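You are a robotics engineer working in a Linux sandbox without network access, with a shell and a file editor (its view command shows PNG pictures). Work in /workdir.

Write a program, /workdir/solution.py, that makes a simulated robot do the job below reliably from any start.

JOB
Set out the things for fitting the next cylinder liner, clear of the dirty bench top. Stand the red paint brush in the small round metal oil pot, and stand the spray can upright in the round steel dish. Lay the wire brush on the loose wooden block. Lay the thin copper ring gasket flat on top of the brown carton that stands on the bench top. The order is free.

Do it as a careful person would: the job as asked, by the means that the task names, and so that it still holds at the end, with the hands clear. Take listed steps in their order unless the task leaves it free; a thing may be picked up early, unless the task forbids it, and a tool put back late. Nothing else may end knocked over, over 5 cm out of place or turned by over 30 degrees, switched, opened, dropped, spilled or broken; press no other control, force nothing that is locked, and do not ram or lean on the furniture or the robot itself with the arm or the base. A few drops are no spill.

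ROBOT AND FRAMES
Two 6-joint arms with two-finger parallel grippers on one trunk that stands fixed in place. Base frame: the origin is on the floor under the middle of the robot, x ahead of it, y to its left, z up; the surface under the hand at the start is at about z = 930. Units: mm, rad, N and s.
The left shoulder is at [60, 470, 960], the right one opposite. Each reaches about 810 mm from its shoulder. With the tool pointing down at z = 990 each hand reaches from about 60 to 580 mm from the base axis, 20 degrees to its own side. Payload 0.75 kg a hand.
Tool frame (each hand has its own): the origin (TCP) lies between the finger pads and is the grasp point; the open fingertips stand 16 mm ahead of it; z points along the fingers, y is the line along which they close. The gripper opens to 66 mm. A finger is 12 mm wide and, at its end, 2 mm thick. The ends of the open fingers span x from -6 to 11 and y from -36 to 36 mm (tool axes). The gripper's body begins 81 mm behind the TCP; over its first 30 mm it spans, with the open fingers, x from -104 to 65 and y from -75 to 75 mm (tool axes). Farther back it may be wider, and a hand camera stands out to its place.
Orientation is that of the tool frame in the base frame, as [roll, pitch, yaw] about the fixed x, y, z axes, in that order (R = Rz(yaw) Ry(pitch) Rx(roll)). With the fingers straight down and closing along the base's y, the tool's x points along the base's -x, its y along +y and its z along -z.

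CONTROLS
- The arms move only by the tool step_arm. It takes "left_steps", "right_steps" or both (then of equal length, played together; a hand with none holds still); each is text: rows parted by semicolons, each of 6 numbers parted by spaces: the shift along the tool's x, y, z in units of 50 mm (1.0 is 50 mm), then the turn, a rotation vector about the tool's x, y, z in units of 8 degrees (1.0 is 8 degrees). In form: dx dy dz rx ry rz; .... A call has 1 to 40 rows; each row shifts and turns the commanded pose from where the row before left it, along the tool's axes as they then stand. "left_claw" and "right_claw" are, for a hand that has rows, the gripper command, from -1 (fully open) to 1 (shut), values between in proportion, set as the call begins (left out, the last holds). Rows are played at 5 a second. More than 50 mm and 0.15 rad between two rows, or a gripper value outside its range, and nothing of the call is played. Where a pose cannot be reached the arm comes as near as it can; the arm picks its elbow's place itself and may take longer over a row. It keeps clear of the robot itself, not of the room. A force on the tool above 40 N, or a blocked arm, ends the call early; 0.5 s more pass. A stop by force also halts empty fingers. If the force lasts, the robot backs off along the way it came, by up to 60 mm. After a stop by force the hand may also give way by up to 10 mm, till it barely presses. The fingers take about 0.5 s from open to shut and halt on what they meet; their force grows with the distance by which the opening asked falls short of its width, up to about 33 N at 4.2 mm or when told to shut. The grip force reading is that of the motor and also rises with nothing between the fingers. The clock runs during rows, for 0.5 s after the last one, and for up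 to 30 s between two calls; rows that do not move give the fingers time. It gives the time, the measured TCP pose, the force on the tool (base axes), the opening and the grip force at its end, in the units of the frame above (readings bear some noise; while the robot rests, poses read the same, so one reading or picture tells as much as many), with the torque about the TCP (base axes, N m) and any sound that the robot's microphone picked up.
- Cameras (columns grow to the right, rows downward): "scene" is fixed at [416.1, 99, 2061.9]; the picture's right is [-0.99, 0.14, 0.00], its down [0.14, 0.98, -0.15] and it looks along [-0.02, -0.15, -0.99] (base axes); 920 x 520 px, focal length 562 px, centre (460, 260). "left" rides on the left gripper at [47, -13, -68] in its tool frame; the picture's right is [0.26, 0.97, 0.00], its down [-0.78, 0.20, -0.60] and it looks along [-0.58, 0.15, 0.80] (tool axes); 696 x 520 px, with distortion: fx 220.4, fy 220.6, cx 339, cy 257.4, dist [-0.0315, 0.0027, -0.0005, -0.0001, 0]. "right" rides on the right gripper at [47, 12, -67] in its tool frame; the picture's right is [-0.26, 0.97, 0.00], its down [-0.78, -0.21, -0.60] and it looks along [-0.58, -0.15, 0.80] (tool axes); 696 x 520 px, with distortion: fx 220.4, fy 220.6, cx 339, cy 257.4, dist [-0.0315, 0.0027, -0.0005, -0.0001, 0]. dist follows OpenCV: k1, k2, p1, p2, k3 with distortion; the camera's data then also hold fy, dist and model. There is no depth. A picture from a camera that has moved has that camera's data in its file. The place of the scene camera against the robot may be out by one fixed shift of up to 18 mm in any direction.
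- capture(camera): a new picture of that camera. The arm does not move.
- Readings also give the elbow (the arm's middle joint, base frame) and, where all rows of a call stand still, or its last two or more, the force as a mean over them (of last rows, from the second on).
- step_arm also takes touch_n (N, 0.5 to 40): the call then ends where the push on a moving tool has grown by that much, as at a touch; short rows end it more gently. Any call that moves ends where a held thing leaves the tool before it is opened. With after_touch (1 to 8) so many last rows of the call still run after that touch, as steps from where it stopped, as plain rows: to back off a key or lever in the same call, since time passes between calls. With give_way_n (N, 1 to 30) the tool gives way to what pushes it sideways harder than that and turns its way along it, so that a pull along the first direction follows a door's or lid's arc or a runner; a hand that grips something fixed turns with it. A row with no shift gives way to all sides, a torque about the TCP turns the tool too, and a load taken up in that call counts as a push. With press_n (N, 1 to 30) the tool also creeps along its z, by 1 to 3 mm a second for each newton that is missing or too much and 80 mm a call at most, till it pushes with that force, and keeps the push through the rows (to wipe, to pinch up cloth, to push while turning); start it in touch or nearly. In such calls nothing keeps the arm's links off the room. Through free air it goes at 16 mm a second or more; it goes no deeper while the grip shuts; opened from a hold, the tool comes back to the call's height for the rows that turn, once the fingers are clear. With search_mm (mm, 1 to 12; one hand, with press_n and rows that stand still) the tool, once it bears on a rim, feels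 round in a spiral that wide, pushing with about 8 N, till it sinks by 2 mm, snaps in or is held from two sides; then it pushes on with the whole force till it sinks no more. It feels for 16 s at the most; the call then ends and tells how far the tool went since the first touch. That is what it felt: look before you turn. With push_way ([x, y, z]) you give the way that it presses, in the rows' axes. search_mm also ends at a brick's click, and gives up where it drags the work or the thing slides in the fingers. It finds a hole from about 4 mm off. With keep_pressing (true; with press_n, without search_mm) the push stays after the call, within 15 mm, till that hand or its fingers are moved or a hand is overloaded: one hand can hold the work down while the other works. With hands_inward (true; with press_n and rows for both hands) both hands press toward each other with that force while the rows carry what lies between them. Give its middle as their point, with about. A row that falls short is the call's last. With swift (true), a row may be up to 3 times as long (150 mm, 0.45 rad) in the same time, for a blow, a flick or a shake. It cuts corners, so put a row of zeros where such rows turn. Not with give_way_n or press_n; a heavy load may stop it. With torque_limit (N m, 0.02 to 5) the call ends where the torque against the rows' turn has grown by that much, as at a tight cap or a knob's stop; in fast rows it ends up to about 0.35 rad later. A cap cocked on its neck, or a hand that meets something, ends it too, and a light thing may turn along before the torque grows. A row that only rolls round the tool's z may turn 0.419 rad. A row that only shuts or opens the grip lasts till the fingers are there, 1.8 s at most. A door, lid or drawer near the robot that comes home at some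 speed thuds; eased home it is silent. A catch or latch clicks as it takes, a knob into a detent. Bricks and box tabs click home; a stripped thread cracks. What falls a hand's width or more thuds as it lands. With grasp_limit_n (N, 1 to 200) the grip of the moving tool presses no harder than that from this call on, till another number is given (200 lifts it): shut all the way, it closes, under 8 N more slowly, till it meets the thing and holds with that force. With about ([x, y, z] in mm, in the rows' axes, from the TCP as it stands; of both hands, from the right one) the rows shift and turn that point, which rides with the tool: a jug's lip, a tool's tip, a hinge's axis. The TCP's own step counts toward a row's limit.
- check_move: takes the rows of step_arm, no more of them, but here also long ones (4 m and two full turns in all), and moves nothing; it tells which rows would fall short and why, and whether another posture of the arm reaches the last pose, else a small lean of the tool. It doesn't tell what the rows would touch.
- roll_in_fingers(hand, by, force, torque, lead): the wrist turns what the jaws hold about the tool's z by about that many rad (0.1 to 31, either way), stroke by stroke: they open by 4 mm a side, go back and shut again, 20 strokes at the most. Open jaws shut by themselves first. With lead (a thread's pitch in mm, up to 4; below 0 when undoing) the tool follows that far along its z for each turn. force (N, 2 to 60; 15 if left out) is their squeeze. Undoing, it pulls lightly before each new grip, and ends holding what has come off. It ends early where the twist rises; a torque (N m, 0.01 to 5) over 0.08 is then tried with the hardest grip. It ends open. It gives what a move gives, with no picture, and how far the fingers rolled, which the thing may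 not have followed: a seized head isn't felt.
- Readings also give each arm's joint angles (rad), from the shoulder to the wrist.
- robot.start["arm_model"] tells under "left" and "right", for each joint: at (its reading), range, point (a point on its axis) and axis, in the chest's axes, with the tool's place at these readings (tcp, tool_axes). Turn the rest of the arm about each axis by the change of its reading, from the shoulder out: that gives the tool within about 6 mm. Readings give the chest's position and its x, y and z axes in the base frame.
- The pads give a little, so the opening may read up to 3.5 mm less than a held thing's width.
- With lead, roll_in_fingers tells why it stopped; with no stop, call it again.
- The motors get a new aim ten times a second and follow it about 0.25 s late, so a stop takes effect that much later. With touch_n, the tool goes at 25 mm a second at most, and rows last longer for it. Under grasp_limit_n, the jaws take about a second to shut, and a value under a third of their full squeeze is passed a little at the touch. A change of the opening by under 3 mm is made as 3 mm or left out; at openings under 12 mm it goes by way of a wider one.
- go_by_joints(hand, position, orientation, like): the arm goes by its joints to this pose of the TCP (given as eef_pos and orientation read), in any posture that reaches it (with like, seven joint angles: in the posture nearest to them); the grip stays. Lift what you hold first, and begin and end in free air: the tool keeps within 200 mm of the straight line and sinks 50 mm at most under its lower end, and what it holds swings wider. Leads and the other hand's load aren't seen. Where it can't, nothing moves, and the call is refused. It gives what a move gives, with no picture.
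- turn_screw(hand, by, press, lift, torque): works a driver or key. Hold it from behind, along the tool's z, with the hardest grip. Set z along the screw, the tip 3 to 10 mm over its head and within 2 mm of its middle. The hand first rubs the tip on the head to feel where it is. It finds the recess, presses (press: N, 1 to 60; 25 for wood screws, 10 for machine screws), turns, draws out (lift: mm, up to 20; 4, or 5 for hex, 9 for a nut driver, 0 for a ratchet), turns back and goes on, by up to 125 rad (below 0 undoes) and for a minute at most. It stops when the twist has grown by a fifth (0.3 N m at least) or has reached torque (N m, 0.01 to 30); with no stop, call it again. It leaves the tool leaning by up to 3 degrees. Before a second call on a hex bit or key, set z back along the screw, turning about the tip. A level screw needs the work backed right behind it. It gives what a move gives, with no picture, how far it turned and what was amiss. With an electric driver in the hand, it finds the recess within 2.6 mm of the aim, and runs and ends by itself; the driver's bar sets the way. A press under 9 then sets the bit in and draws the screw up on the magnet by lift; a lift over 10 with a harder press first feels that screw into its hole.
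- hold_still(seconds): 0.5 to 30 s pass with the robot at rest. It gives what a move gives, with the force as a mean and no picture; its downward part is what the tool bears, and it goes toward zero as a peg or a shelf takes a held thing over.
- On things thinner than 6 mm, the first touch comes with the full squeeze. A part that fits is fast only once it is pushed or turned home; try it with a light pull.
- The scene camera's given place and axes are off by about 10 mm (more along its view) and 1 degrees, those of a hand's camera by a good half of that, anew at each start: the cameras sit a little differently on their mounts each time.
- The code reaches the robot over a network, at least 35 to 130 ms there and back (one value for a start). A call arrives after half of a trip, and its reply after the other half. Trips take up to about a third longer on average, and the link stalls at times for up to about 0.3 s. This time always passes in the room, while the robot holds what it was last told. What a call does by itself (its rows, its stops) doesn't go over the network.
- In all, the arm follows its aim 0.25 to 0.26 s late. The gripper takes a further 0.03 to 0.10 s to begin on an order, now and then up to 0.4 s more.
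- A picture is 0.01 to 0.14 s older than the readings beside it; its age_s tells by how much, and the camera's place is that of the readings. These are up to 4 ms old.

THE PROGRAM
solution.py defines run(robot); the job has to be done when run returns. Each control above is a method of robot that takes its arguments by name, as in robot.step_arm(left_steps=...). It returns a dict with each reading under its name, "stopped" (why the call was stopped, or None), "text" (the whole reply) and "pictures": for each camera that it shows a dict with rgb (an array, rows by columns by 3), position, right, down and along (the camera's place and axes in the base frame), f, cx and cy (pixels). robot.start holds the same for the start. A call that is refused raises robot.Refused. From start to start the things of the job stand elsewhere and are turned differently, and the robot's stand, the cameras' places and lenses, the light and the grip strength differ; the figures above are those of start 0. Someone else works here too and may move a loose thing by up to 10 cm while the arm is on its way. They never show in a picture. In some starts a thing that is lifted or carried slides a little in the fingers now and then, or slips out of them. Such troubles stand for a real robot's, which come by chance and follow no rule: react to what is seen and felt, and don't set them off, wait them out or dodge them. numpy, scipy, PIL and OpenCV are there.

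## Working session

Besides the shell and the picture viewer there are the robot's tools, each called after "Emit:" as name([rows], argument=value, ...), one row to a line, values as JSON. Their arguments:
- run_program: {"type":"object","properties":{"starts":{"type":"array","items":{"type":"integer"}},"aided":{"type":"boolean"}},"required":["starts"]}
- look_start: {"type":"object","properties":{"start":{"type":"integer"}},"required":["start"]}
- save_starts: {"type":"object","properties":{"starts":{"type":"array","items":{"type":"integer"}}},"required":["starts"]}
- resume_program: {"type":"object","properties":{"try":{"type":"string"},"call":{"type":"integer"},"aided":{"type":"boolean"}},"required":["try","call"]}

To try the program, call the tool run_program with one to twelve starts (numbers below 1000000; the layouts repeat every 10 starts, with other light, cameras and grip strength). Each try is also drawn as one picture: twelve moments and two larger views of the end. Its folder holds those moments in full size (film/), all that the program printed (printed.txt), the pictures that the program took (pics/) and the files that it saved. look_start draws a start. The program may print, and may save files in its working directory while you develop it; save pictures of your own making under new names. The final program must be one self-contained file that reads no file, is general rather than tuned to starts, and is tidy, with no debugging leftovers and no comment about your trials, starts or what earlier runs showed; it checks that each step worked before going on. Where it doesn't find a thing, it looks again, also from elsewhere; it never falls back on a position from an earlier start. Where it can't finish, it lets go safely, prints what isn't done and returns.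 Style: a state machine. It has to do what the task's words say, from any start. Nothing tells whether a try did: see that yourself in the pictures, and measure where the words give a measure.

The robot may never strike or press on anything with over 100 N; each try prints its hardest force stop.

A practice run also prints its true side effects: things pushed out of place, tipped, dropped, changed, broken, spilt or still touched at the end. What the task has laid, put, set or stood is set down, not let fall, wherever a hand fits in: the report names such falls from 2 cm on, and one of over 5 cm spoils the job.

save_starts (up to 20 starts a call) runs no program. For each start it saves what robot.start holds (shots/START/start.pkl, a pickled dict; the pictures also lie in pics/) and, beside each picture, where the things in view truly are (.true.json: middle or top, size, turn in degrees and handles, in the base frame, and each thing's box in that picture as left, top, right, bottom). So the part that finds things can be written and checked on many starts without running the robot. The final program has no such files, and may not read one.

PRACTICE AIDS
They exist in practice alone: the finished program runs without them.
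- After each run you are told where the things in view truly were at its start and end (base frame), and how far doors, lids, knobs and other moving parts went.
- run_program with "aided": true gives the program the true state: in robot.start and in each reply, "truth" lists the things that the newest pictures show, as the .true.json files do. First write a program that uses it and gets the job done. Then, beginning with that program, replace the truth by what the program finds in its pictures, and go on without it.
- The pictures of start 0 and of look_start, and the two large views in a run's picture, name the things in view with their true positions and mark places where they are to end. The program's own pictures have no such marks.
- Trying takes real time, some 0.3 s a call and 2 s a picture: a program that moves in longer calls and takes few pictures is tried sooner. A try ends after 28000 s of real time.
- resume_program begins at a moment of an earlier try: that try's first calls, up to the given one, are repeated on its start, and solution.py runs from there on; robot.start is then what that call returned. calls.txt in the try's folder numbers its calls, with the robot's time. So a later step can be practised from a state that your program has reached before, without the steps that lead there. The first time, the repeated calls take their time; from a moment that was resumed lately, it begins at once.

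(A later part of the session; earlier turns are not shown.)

Emit:
run_program(starts=[135,114,103,102,119,130,116,127,128,101], aided=true)

```text
start 135: the program ran to its end; ended at 588 s after 269 calls; force stops 0; side effects: none; picture: runs/032_start135/film.png
truly, at the start (base frame, mm): paint brush middle [387.0, -183.0, 937.0], turned -9.0 degrees; oil pot middle [609.0, -184.0, 960.0], turned -156.0 degrees; spray can middle [364.0, -288.0, 1029.0], turned -91.0 degrees; steel parts dish middle [568.0, -340.0, 951.0], turned -169.0 degrees; wire brush middle [543.0, 352.0, 950.0], turned -55.0 degrees; wooden block middle [573.0, 165.0, 950.0], turned -180.0 degrees; copper gasket middle [380.0, 0.0, 931.0], turned -90.0 degrees; liner seals box middle [590.0, 0.0, 965.0], turned -90.0 degrees; spray button middle [363.0, -289.0, 1138.0], slid to -0.0 (shut 0.0, open 4.0); spanner drawer middle [422.0, -335.0, 800.0], slid to 0.0 (shut 0.0, open 340.0); head nut middle [550.0, -470.0, 940.0], turned -90.0 degrees
truly, at the end (base frame, mm): paint brush middle [647.0, -186.0, 1022.0], turned -178.0 degrees; oil pot middle [616.0, -187.0, 960.0], turned -156.0 degrees; spray can middle [566.0, -332.0, 1044.0], turned -94.0 degrees; steel parts dish middle [568.0, -340.0, 951.0], turned -169.0 degrees; wire brush middle [592.0, 166.0, 990.0], turned 180.0 degrees; wooden block middle [573.0, 165.0, 950.0], turned -180.0 degrees; copper gasket middle [583.0, 0.0, 1001.0], turned -86.0 degrees; liner seals box middle [590.0, 0.0, 965.0], turned -90.0 degrees; rubber mallet middle [350.0, -750.0, 959.0], turned -90.0 degrees; vice jaw middle [255.0, -990.0, 1000.0], slid to 0.0 (shut 0.0, open 80.0); vice screw bar middle [180.0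, -990.0, 976.0], turned to 0.0 degrees (shut 0.0, open 200.0)
truly, parts that move: spray button slides from 0 (shut) to 4 (open) mm: -0 at the start, -0 to -0 on the way, -0 at the end; spanner drawer slides from 0 (shut) to 340 (open) mm: 0 at the start, 0 to 0 on the way, 0 at the end; lamp switch turns from -12 (shut) to 12 (open) degrees: 12 at the start, 12 to 12 on the way, 12 at the end; vice screw bar turns from 0 (shut) to 200 (open) degrees: 0 at the start, 0 to 0 on the way, 0 at the end; vice jaw slides from 0 (shut) to 80 (open) mm: 0 at the start, 0 to 0 on the way, 0 at the end; gauge plunger slides from 0 (shut) to 10 (open) mm: 2 at the start, 2 to 2 on the way, 2 at the end; reel drum turns from 0 (shut) to 360 (open) degrees: -0 at the start, -0 to -0 on the way, -0 at the end

start 114: the program ran to its end; ended at 533 s after 235 calls; force stops 0; side effects: none; picture: runs/032_start114/film.png
truly, at the start (base frame, mm): paint brush middle [340.0, -78.0, 937.0], turned -112.0 degrees; oil pot middle [536.0, -24.0, 960.0], turned -42.0 degrees; spray can middle [353.0, -342.0, 1029.0], turned -146.0 degrees; steel parts dish middle [501.0, -193.0, 951.0], turned -95.0 degrees; wire brush middle [488.0, 468.0, 950.0], turned -119.0 degrees; wooden block middle [500.0, 270.0, 950.0], turned 0.0 degrees; copper gasket middle [330.0, 150.0, 931.0], turned -90.0 degrees; liner seals box middle [540.0, 150.0, 965.0], turned -90.0 degrees; spray button middle [352.0, -342.0, 1138.0], slid to -0.0 (shut 0.0, open 4.0); head nut middle [500.0, -320.0, 940.0], turned -90.0 degrees; spanner drawer middle [372.0, -185.0, 800.0], slid to 0.0 (shut 0.0, open 340.0); head nut middle [506.0, -368.0, 940.0], turned -73.0 degrees; inlet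 valve middle [575.0, -330.0, 1024.0], turned -90.0 degrees
truly, at the end (base frame, mm): paint brush middle [500.0, -26.0, 1022.0], turned 0.0 degrees; oil pot middle [533.0, -25.0, 960.0], turned -43.0 degrees; spray can middle [501.0, -191.0, 1043.0], turned -96.0 degrees; steel parts dish middle [501.0, -193.0, 951.0], turned -95.0 degrees; wire brush middle [511.0, 279.0, 990.0], turned 179.0 degrees; wooden block middle [500.0, 270.0, 950.0], turned 0.0 degrees; copper gasket middle [535.0, 148.0, 1001.0], turned -91.0 degrees; liner seals box middle [540.0, 150.0, 965.0], turned -90.0 degrees; vice jaw middle [204.0, -840.0, 1000.0], slid to 0.0 (shut 0.0, open 80.0); vice screw bar middle [130.0, -840.0, 976.0], turned to 0.0 degrees (shut 0.0, open 200.0); rubber mallet middle [300.0, -600.0, 959.0], turned -90.0 degrees
truly, parts that move: spray button slides from 0 (shut) to 4 (open) mm: -0 at the start, -0 to -0 on the way, -0 at the end; spanner drawer slides from 0 (shut) to 340 (open) mm: 0 at the start, 0 to 0 on the way, 0 at the end; vice jaw slides from 0 (shut) to 80 (open) mm: 0 at the start, 0 to 0 on the way, 0 at the end; vice screw bar turns from 0 (shut) to 200 (open) degrees: 0 at the start, 0 to 0 on the way, 0 at the end; gauge plunger slides from 0 (shut) to 10 (open) mm: 2 at the start, 2 to 2 on the way, 2 at the end; reel drum turns from 0 (shut) to 360 (open) degrees: -0 at the start, -0 to -0 on the way, -0 at the end; pump lever turns from 0 (shut) to 28 (open) degrees: -0 at the start, -0 to -0 on the way, -0 at the end

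start 103: the program ran to its end; ended at 423 s after 192 calls; force stops 0; side effects: none; picture: runs/032_start103/film.png
truly, at the start (base frame, mm): paint brush middle [290.0, -91.0, 937.0], turned 107.0 degrees; oil pot middle [476.0, -23.0, 960.0], turned -61.0 degrees; spray can middle [351.0, -263.0, 1029.0], turned 143.0 degrees; steel parts dish middle [564.0, -197.0, 951.0], turned 2.0 degrees; wire brush middle [446.0, 498.0, 950.0], turned -34.0 degrees; wooden block middle [508.0, 351.0, 950.0], turned -7.0 degrees; copper gasket middle [309.0, 154.0, 931.0], turned 10.0 degrees; liner seals box middle [540.0, 150.0, 965.0], turned -90.0 degrees; spray button middle [351.0, -262.0, 1138.0], slid to -0.0 (shut 0.0, open 4.0); rubber mallet middle [300.0, -600.0, 959.0], turned -90.0 degrees; head nut middle [506.0, -464.0, 940.0], turned -39.0 degrees; head nut middle [500.0, -416.0, 940.0], turned -56.0 degrees; head nut middle [506.0, -368.0, 940.0], turned -73.0 degrees; exhaust valve middle [575.0, -420.0, 1024.0], turned -90.0 degrees; head nut middle [500.0, -320.0, 940.0], turned -90.0 degrees; inlet valve middle [575.0, -330.0, 1024.0], turned -90.0 degrees
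truly, at the end (base frame, mm): paint brush middle [452.0, -37.0, 992.0], turned 31.0 degrees; oil pot middle [482.0, -19.0, 960.0], turned -62.0 degrees; spray can middle [562.0, -193.0, 1043.0], turned -180.0 degrees; steel parts dish middle [564.0, -197.0, 951.0], turned 2.0 degrees; wire brush middle [494.0, 352.0, 990.0], turned -7.0 degrees; wooden block middle [508.0, 351.0, 950.0], turned -7.0 degrees; copper gasket middle [538.0, 150.0, 1001.0], turned 12.0 degrees; liner seals box middle [540.0, 150.0, 965.0], turned -90.0 degrees; vice jaw middle [205.0, -840.0, 1000.0], slid to 0.0 (shut 0.0, open 80.0); vice screw bar middle [130.0, -840.0, 976.0], turned to 0.0 degrees (shut 0.0, open 200.0); rubber mallet middle [300.0, -600.0, 959.0], turned -90.0 degrees
truly, parts that move: spray button slides from 0 (shut) to 4 (open) mm: -0 at the start, -0 to -0 on the way, -0 at the end; vice jaw slides from 0 (shut) to 80 (open) mm: 0 at the start, 0 to 0 on the way, 0 at the end; vice screw bar turns from 0 (shut) to 200 (open) degrees: 0 at the start, 0 to 0 on the way, 0 at the end; gauge plunger slides from 0 (shut) to 10 (open) mm: 2 at the start, 2 to 2 on the way, 2 at the end; spanner drawer slides from 0 (shut) to 340 (open) mm: 0 at the start, 0 to 0 on the way, 0 at the end; reel drum turns from 0 (shut) to 360 (open) degrees: -0 at the start, -0 to -0 on the way, -0 at the end

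start 102: the program ran to its end; ended at 427 s after 197 calls; force stops 0; side effects: none; picture: runs/032_start102/film.png
truly, at the start (base frame, mm): paint brush middle [325.0, -168.0, 937.0], turned 104.0 degrees; oil pot middle [572.0, -28.0, 960.0], turned 106.0 degrees; spray can middle [259.0, -303.0, 1029.0], turned -1.0 degrees; steel parts dish middle [505.0, -191.0, 951.0], turned -81.0 degrees; wire brush middle [453.0, 528.0, 950.0], turned -6.0 degrees; wooden block middle [539.0, 297.0, 950.0], turned 177.0 degrees; copper gasket middle [330.0, 150.0, 931.0], turned -90.0 degrees; liner seals box middle [540.0, 150.0, 965.0], turned -90.0 degrees; spray button middle [260.0, -304.0, 1138.0], slid to -0.0 (shut 0.0, open 4.0); rubber mallet middle [300.0, -600.0, 959.0], turned -90.0 degrees; head nut middle [506.0, -464.0, 940.0], turned -39.0 degrees; head nut middle [500.0, -416.0, 940.0], turned -56.0 degrees; head nut middle [506.0, -368.0, 940.0], turned -73.0 degrees; exhaust valve middle [575.0, -420.0, 1024.0], turned -90.0 degrees; head nut middle [500.0, -320.0, 940.0], turned -90.0 degrees; inlet valve middle [575.0, -330.0, 1024.0], turned -90.0 degrees
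truly, at the end (base frame, mm): paint brush middle [537.0, -30.0, 1022.0], turned 1.0 degrees; oil pot middle [569.0, -29.0, 960.0], turned 106.0 degrees; spray can middle [505.0, -193.0, 1043.0], turned 10.0 degrees; steel parts dish middle [505.0, -191.0, 951.0], turned -81.0 degrees; wire brush middle [522.0, 297.0, 990.0], turned -3.0 degrees; wooden block middle [539.0, 297.0, 950.0], turned 177.0 degrees; copper gasket middle [535.0, 148.0, 1001.0], turned -91.0 degrees; liner seals box middle [540.0, 150.0, 965.0], turned -90.0 degrees; vice jaw middle [205.0, -840.0, 1000.0], slid to 0.0 (shut 0.0, open 80.0); vice screw bar middle [130.0, -840.0, 976.0], turned to 0.0 degrees (shut 0.0, open 200.0); rubber mallet middle [300.0, -600.0, 959.0], turned -90.0 degrees
truly, parts that move: spray button slides from 0 (shut) to 4 (open) mm: -0 at the start, -0 to -0 on the way, -0 at the end; vice jaw slides from 0 (shut) to 80 (open) mm: 0 at the start, 0 to 0 on the way, 0 at the end; vice screw bar turns from 0 (shut) to 200 (open) degrees: 0 at the start, 0 to 0 on the way, 0 at the end; gauge plunger slides from 0 (shut) to 10 (open) mm: 2 at the start, 2 to 2 on the way, 2 at the end; spanner drawer slides from 0 (shut) to 340 (open) mm: 0 at the start, 0 to 0 on the way, 0 at the end; reel drum turns from 0 (shut) to 360 (open) degrees: -0 at the start, -0 to -0 on the way, -0 at the end

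start 119: the program ran to its end; ended at 421 s after 189 calls; force stops 0; side effects: none; picture: runs/032_start119/film.png
truly, at the start (base frame, mm): paint brush middle [305.0, -107.0, 937.0], turned -31.0 degrees; oil pot middle [473.0, -21.0, 960.0], turned 150.0 degrees; spray can middle [403.0, -355.0, 1029.0], turned -138.0 degrees; steel parts dish middle [502.0, -174.0, 951.0], turned 5.0 degrees; wire brush middle [461.0, 443.0, 950.0], turned -24.0 degrees; wooden block middle [542.0, 294.0, 950.0], turned -5.0 degrees; copper gasket middle [330.0, 150.0, 931.0], turned -90.0 degrees; liner seals box middle [540.0, 150.0, 965.0], turned -90.0 degrees; spray button middle [402.0, -355.0, 1138.0], slid to -0.0 (shut 0.0, open 4.0); rubber mallet middle [300.0, -600.0, 959.0], turned -90.0 degrees; head nut middle [506.0, -464.0, 940.0], turned -39.0 degrees; head nut middle [500.0, -416.0, 940.0], turned -56.0 degrees; head nut middle [506.0, -368.0, 940.0], turned -73.0 degrees; exhaust valve middle [575.0, -420.0, 1024.0], turned -90.0 degrees; head nut middle [500.0, -320.0, 940.0], turned -90.0 degrees; inlet valve middle [575.0, -330.0, 1024.0], turned -90.0 degrees
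truly, at the end (base frame, mm): paint brush middle [508.0, -10.0, 1022.0], turned -164.0 degrees; oil pot middle [479.0, -20.0, 960.0], turned 150.0 degrees; spray can middle [506.0, -174.0, 1043.0], turned -108.0 degrees; steel parts dish middle [502.0, -174.0, 951.0], turned 5.0 degrees; wire brush middle [528.0, 293.0, 990.0], turned -2.0 degrees; wooden block middle [542.0, 294.0, 950.0], turned -5.0 degrees; copper gasket middle [538.0, 152.0, 1001.0], turned -91.0 degrees; liner seals box middle [540.0, 150.0, 965.0], turned -90.0 degrees; vice jaw middle [205.0, -840.0, 1000.0], slid to 0.0 (shut 0.0, open 80.0); vice screw bar middle [130.0, -840.0, 976.0], turned to 0.0 degrees (shut 0.0, open 200.0); rubber mallet middle [300.0, -600.0, 959.0], turned -90.0 degrees
truly, parts that move: spray button slides from 0 (shut) to 4 (open) mm: -0 at the start, -0 to -0 on the way, -0 at the end; vice jaw slides from 0 (shut) to 80 (open) mm: 0 at the start, 0 to 0 on the way, 0 at the end; vice screw bar turns from 0 (shut) to 200 (open) degrees: 0 at the start, 0 to 0 on the way, 0 at the end; gauge plunger slides from 0 (shut) to 10 (open) mm: 2 at the start, 2 to 2 on the way, 2 at the end; spanner drawer slides from 0 (shut) to 340 (open) mm: 0 at the start, 0 to 0 on the way, 0 at the end; reel drum turns from 0 (shut) to 360 (open) degrees: -0 at the start, -0 to -0 on the way, -0 at the end

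start 130: the program ran to its end; ended at 429 s after 191 calls; force stops 0; side effects: none; picture: runs/032_start130/film.png
truly, at the start (base frame, mm): paint brush middle [347.0, -174.0, 937.0], turned 8.0 degrees; oil pot middle [565.0, -173.0, 960.0], turned 83.0 degrees; spray can middle [415.0, -399.0, 1029.0], turned 47.0 degrees; steel parts dish middle [559.0, -346.0, 951.0], turned -3.0 degrees; wire brush middle [490.0, 290.0, 950.0], turned 0.0 degrees; wooden block middle [545.0, 171.0, 950.0], turned 161.0 degrees; copper gasket middle [380.0, 0.0, 931.0], turned -90.0 degrees; liner seals box middle [590.0, 0.0, 965.0], turned -90.0 degrees; spray button middle [416.0, -399.0, 1138.0], slid to -0.0 (shut 0.0, open 4.0); spanner drawer middle [422.0, -335.0, 800.0], slid to 0.0 (shut 0.0, open 340.0); head nut middle [550.0, -470.0, 940.0], turned -90.0 degrees
truly, at the end (base frame, mm): paint brush middle [602.0, -171.0, 1022.0], turned -178.0 degrees; oil pot middle [570.0, -172.0, 960.0], turned 84.0 degrees; spray can middle [556.0, -344.0, 1043.0], turned 57.0 degrees; steel parts dish middle [559.0, -346.0, 951.0], turned -3.0 degrees; wire brush middle [538.0, 174.0, 990.0], turned -18.0 degrees; wooden block middle [545.0, 171.0, 950.0], turned 161.0 degrees; copper gasket middle [583.0, -1.0, 1001.0], turned -95.0 degrees; liner seals box middle [590.0, 0.0, 965.0], turned -90.0 degrees; rubber mallet middle [350.0, -750.0, 959.0], turned -90.0 degrees; vice jaw middle [255.0, -990.0, 1000.0], slid to 0.0 (shut 0.0, open 80.0); vice screw bar middle [180.0, -990.0, 976.0], turned to 0.0 degrees (shut 0.0, open 200.0)
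truly, parts that move: spray button slides from 0 (shut) to 4 (open) mm: -0 at the start, -0 to -0 on the way, -0 at the end; spanner drawer slides from 0 (shut) to 340 (open) mm: 0 at the start, 0 to 0 on the way, 0 at the end; vice jaw slides from 0 (shut) to 80 (open) mm: 0 at the start, 0 to 0 on the way, 0 at the end; vice screw bar turns from 0 (shut) to 200 (open) degrees: 0 at the start, 0 to 0 on the way, 0 at the end; gauge plunger slides from 0 (shut) to 10 (open) mm: 2 at the start, 2 to 2 on the way, 2 at the end; reel drum turns from 0 (shut) to 360 (open) degrees: -0 at the start, -0 to -0 on the way, -0 at the end

start 116: the program ran to its end; ended at 444 s after 214 calls; force stops 0; side effects: none; picture: runs/032_start116/film.png
truly, at the start (base frame, mm): paint brush middle [398.0, -163.0, 937.0], turned 32.0 degrees; oil pot middle [578.0, -113.0, 960.0], turned 108.0 degrees; spray can middle [439.0, -387.0, 1029.0], turned 178.0 degrees; steel parts dish middle [652.0, -297.0, 951.0], turned 165.0 degrees; wire brush middle [579.0, 416.0, 950.0], turned -77.0 degrees; wooden block middle [584.0, 203.0, 950.0], turned 178.0 degrees; copper gasket middle [399.0, 12.0, 931.0], turned 0.0 degrees; liner seals box middle [640.0, 50.0, 965.0], turned -90.0 degrees; spray button middle [438.0, -386.0, 1138.0], slid to -0.0 (shut 0.0, open 4.0)
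truly, at the end (base frame, mm): paint brush middle [541.0, -104.0, 1022.0], turned -14.0 degrees; oil pot middle [573.0, -113.0, 960.0], turned 109.0 degrees; spray can middle [652.0, -293.0, 1043.0], turned -133.0 degrees; steel parts dish middle [652.0, -297.0, 951.0], turned 165.0 degrees; wire brush middle [601.0, 205.0, 990.0], turned -179.0 degrees; wooden block middle [584.0, 203.0, 950.0], turned 178.0 degrees; copper gasket middle [638.0, 50.0, 1001.0], turned 0.0 degrees; liner seals box middle [640.0, 50.0, 965.0], turned -90.0 degrees; vice screw bar middle [230.0, -940.0, 976.0], turned to 0.0 degrees (shut 0.0, open 200.0); vice jaw middle [305.0, -940.0, 1000.0], slid to 0.0 (shut 0.0, open 80.0); rubber mallet middle [400.0, -700.0, 959.0], turned -90.0 degrees
truly, parts that move: spray button slides from 0 (shut) to 4 (open) mm: -0 at the start, -0 to -0 on the way, -0 at the end; vice jaw slides from 0 (shut) to 80 (open) mm: 0 at the start, 0 to 0 on the way, 0 at the end; vice screw bar turns from 0 (shut) to 200 (open) degrees: 0 at the start, 0 to 0 on the way, 0 at the end; spanner drawer slides from 0 (shut) to 340 (open) mm: 0 at the start, 0 to 0 on the way, 0 at the end; reel drum turns from 0 (shut) to 360 (open) degrees: -0 at the start, -0 to -0 on the way, -0 at the end; gauge plunger slides from 0 (shut) to 10 (open) mm: 2 at the start, 2 to 2 on the way, 2 at the end

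start 127: the program ran to its end; ended at 461 s after 209 calls; force stops 0; side effects: none; picture: runs/032_start127/film.png
truly, at the start (base frame, mm): paint brush middle [330.0, -282.0, 937.0], turned -99.0 degrees; oil pot middle [690.0, -158.0, 960.0], turned -8.0 degrees; spray can middle [409.0, -451.0, 1029.0], turned -5.0 degrees; steel parts dish middle [591.0, -353.0, 951.0], turned -97.0 degrees; wire brush middle [499.0, 268.0, 950.0], turned 14.0 degrees; wooden block middle [550.0, 120.0, 950.0], turned 0.0 degrees; copper gasket middle [380.0, 0.0, 931.0], turned -90.0 degrees; liner seals box middle [590.0, 0.0, 965.0], turned -90.0 degrees; spray button middle [410.0, -452.0, 1138.0], slid to -0.0 (shut 0.0, open 4.0); spanner drawer middle [421.0, -335.0, 800.0], slid to 0.0 (shut 0.0, open 340.0); head nut middle [550.0, -470.0, 940.0], turned -90.0 degrees
truly, at the end (base frame, mm): paint brush middle [655.0, -157.0, 1022.0], turned 1.0 degrees; oil pot middle [686.0, -158.0, 960.0], turned -7.0 degrees; spray can middle [583.0, -343.0, 1043.0], turned 41.0 degrees; steel parts dish middle [591.0, -353.0, 951.0], turned -97.0 degrees; wire brush middle [539.0, 123.0, 990.0], turned -1.0 degrees; wooden block middle [550.0, 120.0, 950.0], turned 0.0 degrees; copper gasket middle [582.0, -3.0, 1001.0], turned -56.0 degrees; liner seals box middle [591.0, -2.0, 965.0], turned -90.0 degrees; rubber mallet middle [350.0, -750.0, 959.0], turned -90.0 degrees; vice jaw middle [254.0, -990.0, 1000.0], slid to 0.0 (shut 0.0, open 80.0); vice screw bar middle [180.0, -990.0, 976.0], turned to 0.0 degrees (shut 0.0, open 200.0)
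truly, parts that move: spray button slides from 0 (shut) to 4 (open) mm: -0 at the start, -0 to -0 on the way, -0 at the end; spanner drawer slides from 0 (shut) to 340 (open) mm: 0 at the start, 0 to 0 on the way, 0 at the end; lamp switch turns from -12 (shut) to 12 (open) degrees: 12 at the start, 12 to 12 on the way, 12 at the end; vice jaw slides from 0 (shut) to 80 (open) mm: 0 at the start, 0 to 0 on the way, 0 at the end; vice screw bar turns from 0 (shut) to 200 (open) degrees: 0 at the start, 0 to 0 on the way, 0 at the end; gauge plunger slides from 0 (shut) to 10 (open) mm: 2 at the start, 2 to 2 on the way, 2 at the end

start 128: the program ran to its end; ended at 426 s after 195 calls; force stops 0; side effects: none; picture: runs/032_start128/film.png
truly, at the start (base frame, mm): paint brush middle [406.0, -269.0, 937.0], turned -87.0 degrees; oil pot middle [578.0, -180.0, 960.0], turned 32.0 degrees; spray can middle [346.0, -494.0, 1029.0], turned -119.0 degrees; steel parts dish middle [587.0, -349.0, 951.0], turned -17.0 degrees; wire brush middle [518.0, 402.0, 950.0], turned -67.0 degrees; wooden block middle [561.0, 172.0, 950.0], turned 179.0 degrees; copper gasket middle [380.0, 0.0, 931.0], turned -90.0 degrees; liner seals box middle [590.0, 0.0, 965.0], turned -90.0 degrees; spray button middle [345.0, -494.0, 1138.0], slid to -0.0 (shut 0.0, open 4.0)
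truly, at the end (base frame, mm): paint brush middle [613.0, -171.0, 1022.0], turned -165.0 degrees; oil pot middle [583.0, -178.0, 960.0], turned 32.0 degrees; spray can middle [585.0, -349.0, 1043.0], turned -80.0 degrees; steel parts dish middle [587.0, -349.0, 951.0], turned -17.0 degrees; wire brush middle [578.0, 175.0, 990.0], turned 179.0 degrees; wooden block middle [561.0, 172.0, 950.0], turned 179.0 degrees; copper gasket middle [587.0, -1.0, 1001.0], turned -94.0 degrees; liner seals box middle [590.0, 0.0, 965.0], turned -90.0 degrees; rubber mallet middle [350.0, -750.0, 959.0], turned -90.0 degrees; vice jaw middle [254.0, -990.0, 1000.0], slid to 0.0 (shut 0.0, open 80.0); vice screw bar middle [180.0, -990.0, 976.0], turned to 0.0 degrees (shut 0.0, open 200.0)
truly, parts that move: spray button slides from 0 (shut) to 4 (open) mm: -0 at the start, -0 to -0 on the way, -0 at the end; lamp switch turns from -12 (shut) to 12 (open) degrees: 12 at the start, 12 to 12 on the way, 12 at the end; vice jaw slides from 0 (shut) to 80 (open) mm: 0 at the start, 0 to 0 on the way, 0 at the end; vice screw bar turns from 0 (shut) to 200 (open) degrees: 0 at the start, 0 to 0 on the way, 0 at the end; gauge plunger slides from 0 (shut) to 10 (open) mm: 2 at the start, 2 to 2 on the way, 2 at the end; spanner drawer slides from 0 (shut) to 340 (open) mm: 0 at the start, 0 to 0 on the way, 0 at the end; reel drum turns from 0 (shut) to 360 (open) degrees: -0 at the start, -0 to -0 on the way, -0 at the end

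start 101: the program ran to its end; ended at 422 s after 186 calls; force stops 0; side effects: none; picture: runs/032_start101/film.png
truly, at the start (base frame, mm): paint brush middle [429.0, -106.0, 937.0], turned 161.0 degrees; oil pot middle [619.0, -125.0, 960.0], turned 107.0 degrees; spray can middle [371.0, -293.0, 1029.0], turned -1.0 degrees; steel parts dish middle [617.0, -276.0, 951.0], turned -6.0 degrees; wire brush middle [593.0, 390.0, 950.0], turned 110.0 degrees; wooden block middle [600.0, 170.0, 950.0], turned 0.0 degrees; copper gasket middle [430.0, 50.0, 931.0], turned -90.0 degrees; liner seals box middle [640.0, 50.0, 965.0], turned -90.0 degrees; spray button middle [372.0, -294.0, 1138.0], slid to -0.0 (shut 0.0, open 4.0)
truly, at the end (base frame, mm): paint brush middle [583.0, -130.0, 992.0], turned 7.0 degrees; oil pot middle [617.0, -125.0, 960.0], turned 107.0 degrees; spray can middle [614.0, -277.0, 1043.0], turned 19.0 degrees; steel parts dish middle [617.0, -276.0, 951.0], turned -6.0 degrees; wire brush middle [615.0, 177.0, 990.0], turned 180.0 degrees; wooden block middle [600.0, 170.0, 950.0], turned 0.0 degrees; copper gasket middle [633.0, 48.0, 1001.0], turned -94.0 degrees; liner seals box middle [640.0, 49.0, 965.0], turned -90.0 degrees; vice screw bar middle [230.0, -940.0, 976.0], turned to 0.0 degrees (shut 0.0, open 200.0); vice jaw middle [304.0, -940.0, 1000.0], slid to 0.0 (shut 0.0, open 80.0); rubber mallet middle [400.0, -700.0, 959.0], turned -90.0 degrees
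truly, parts that move: spray button slides from 0 (shut) to 4 (open) mm: -0 at the start, -0 to -0 on the way, -0 at the end; vice screw bar turns from 0 (shut) to 200 (open) degrees: 0 at the start, 0 to 0 on the way, 0 at the end; vice jaw slides from 0 (shut) to 80 (open) mm: 0 at the start, 0 to 0 on the way, 0 at the end; spanner drawer slides from 0 (shut) to 340 (open) mm: 0 at the start, 0 to 0 on the way, 0 at the end; reel drum turns from 0 (shut) to 360 (open) degrees: -0 at the start, -0 to -0 on the way, -0 at the end
```

```bash
cd /workdir && ls && wc -l src/*.py && cat src/*.py > solution.py && python3 -c "import solution; print(solution.run)" && grep -n -i -E "truth|harness|trace|open\(|pickle|dev/" solution.py | head -20
```

```text
dev
old
pics
runs
shots
solution.py
src
start0
  199 src/10_geometry.py
  215 src/20_arm.py
  157 src/30_calibration.py
  177 src/40_world.py
  220 src/45_looks.py
  225 src/50_sight.py
  363 src/60_errands.py
  258 src/80_machine.py
 1814 total
<function run at 0x7f7c636e3100>
```

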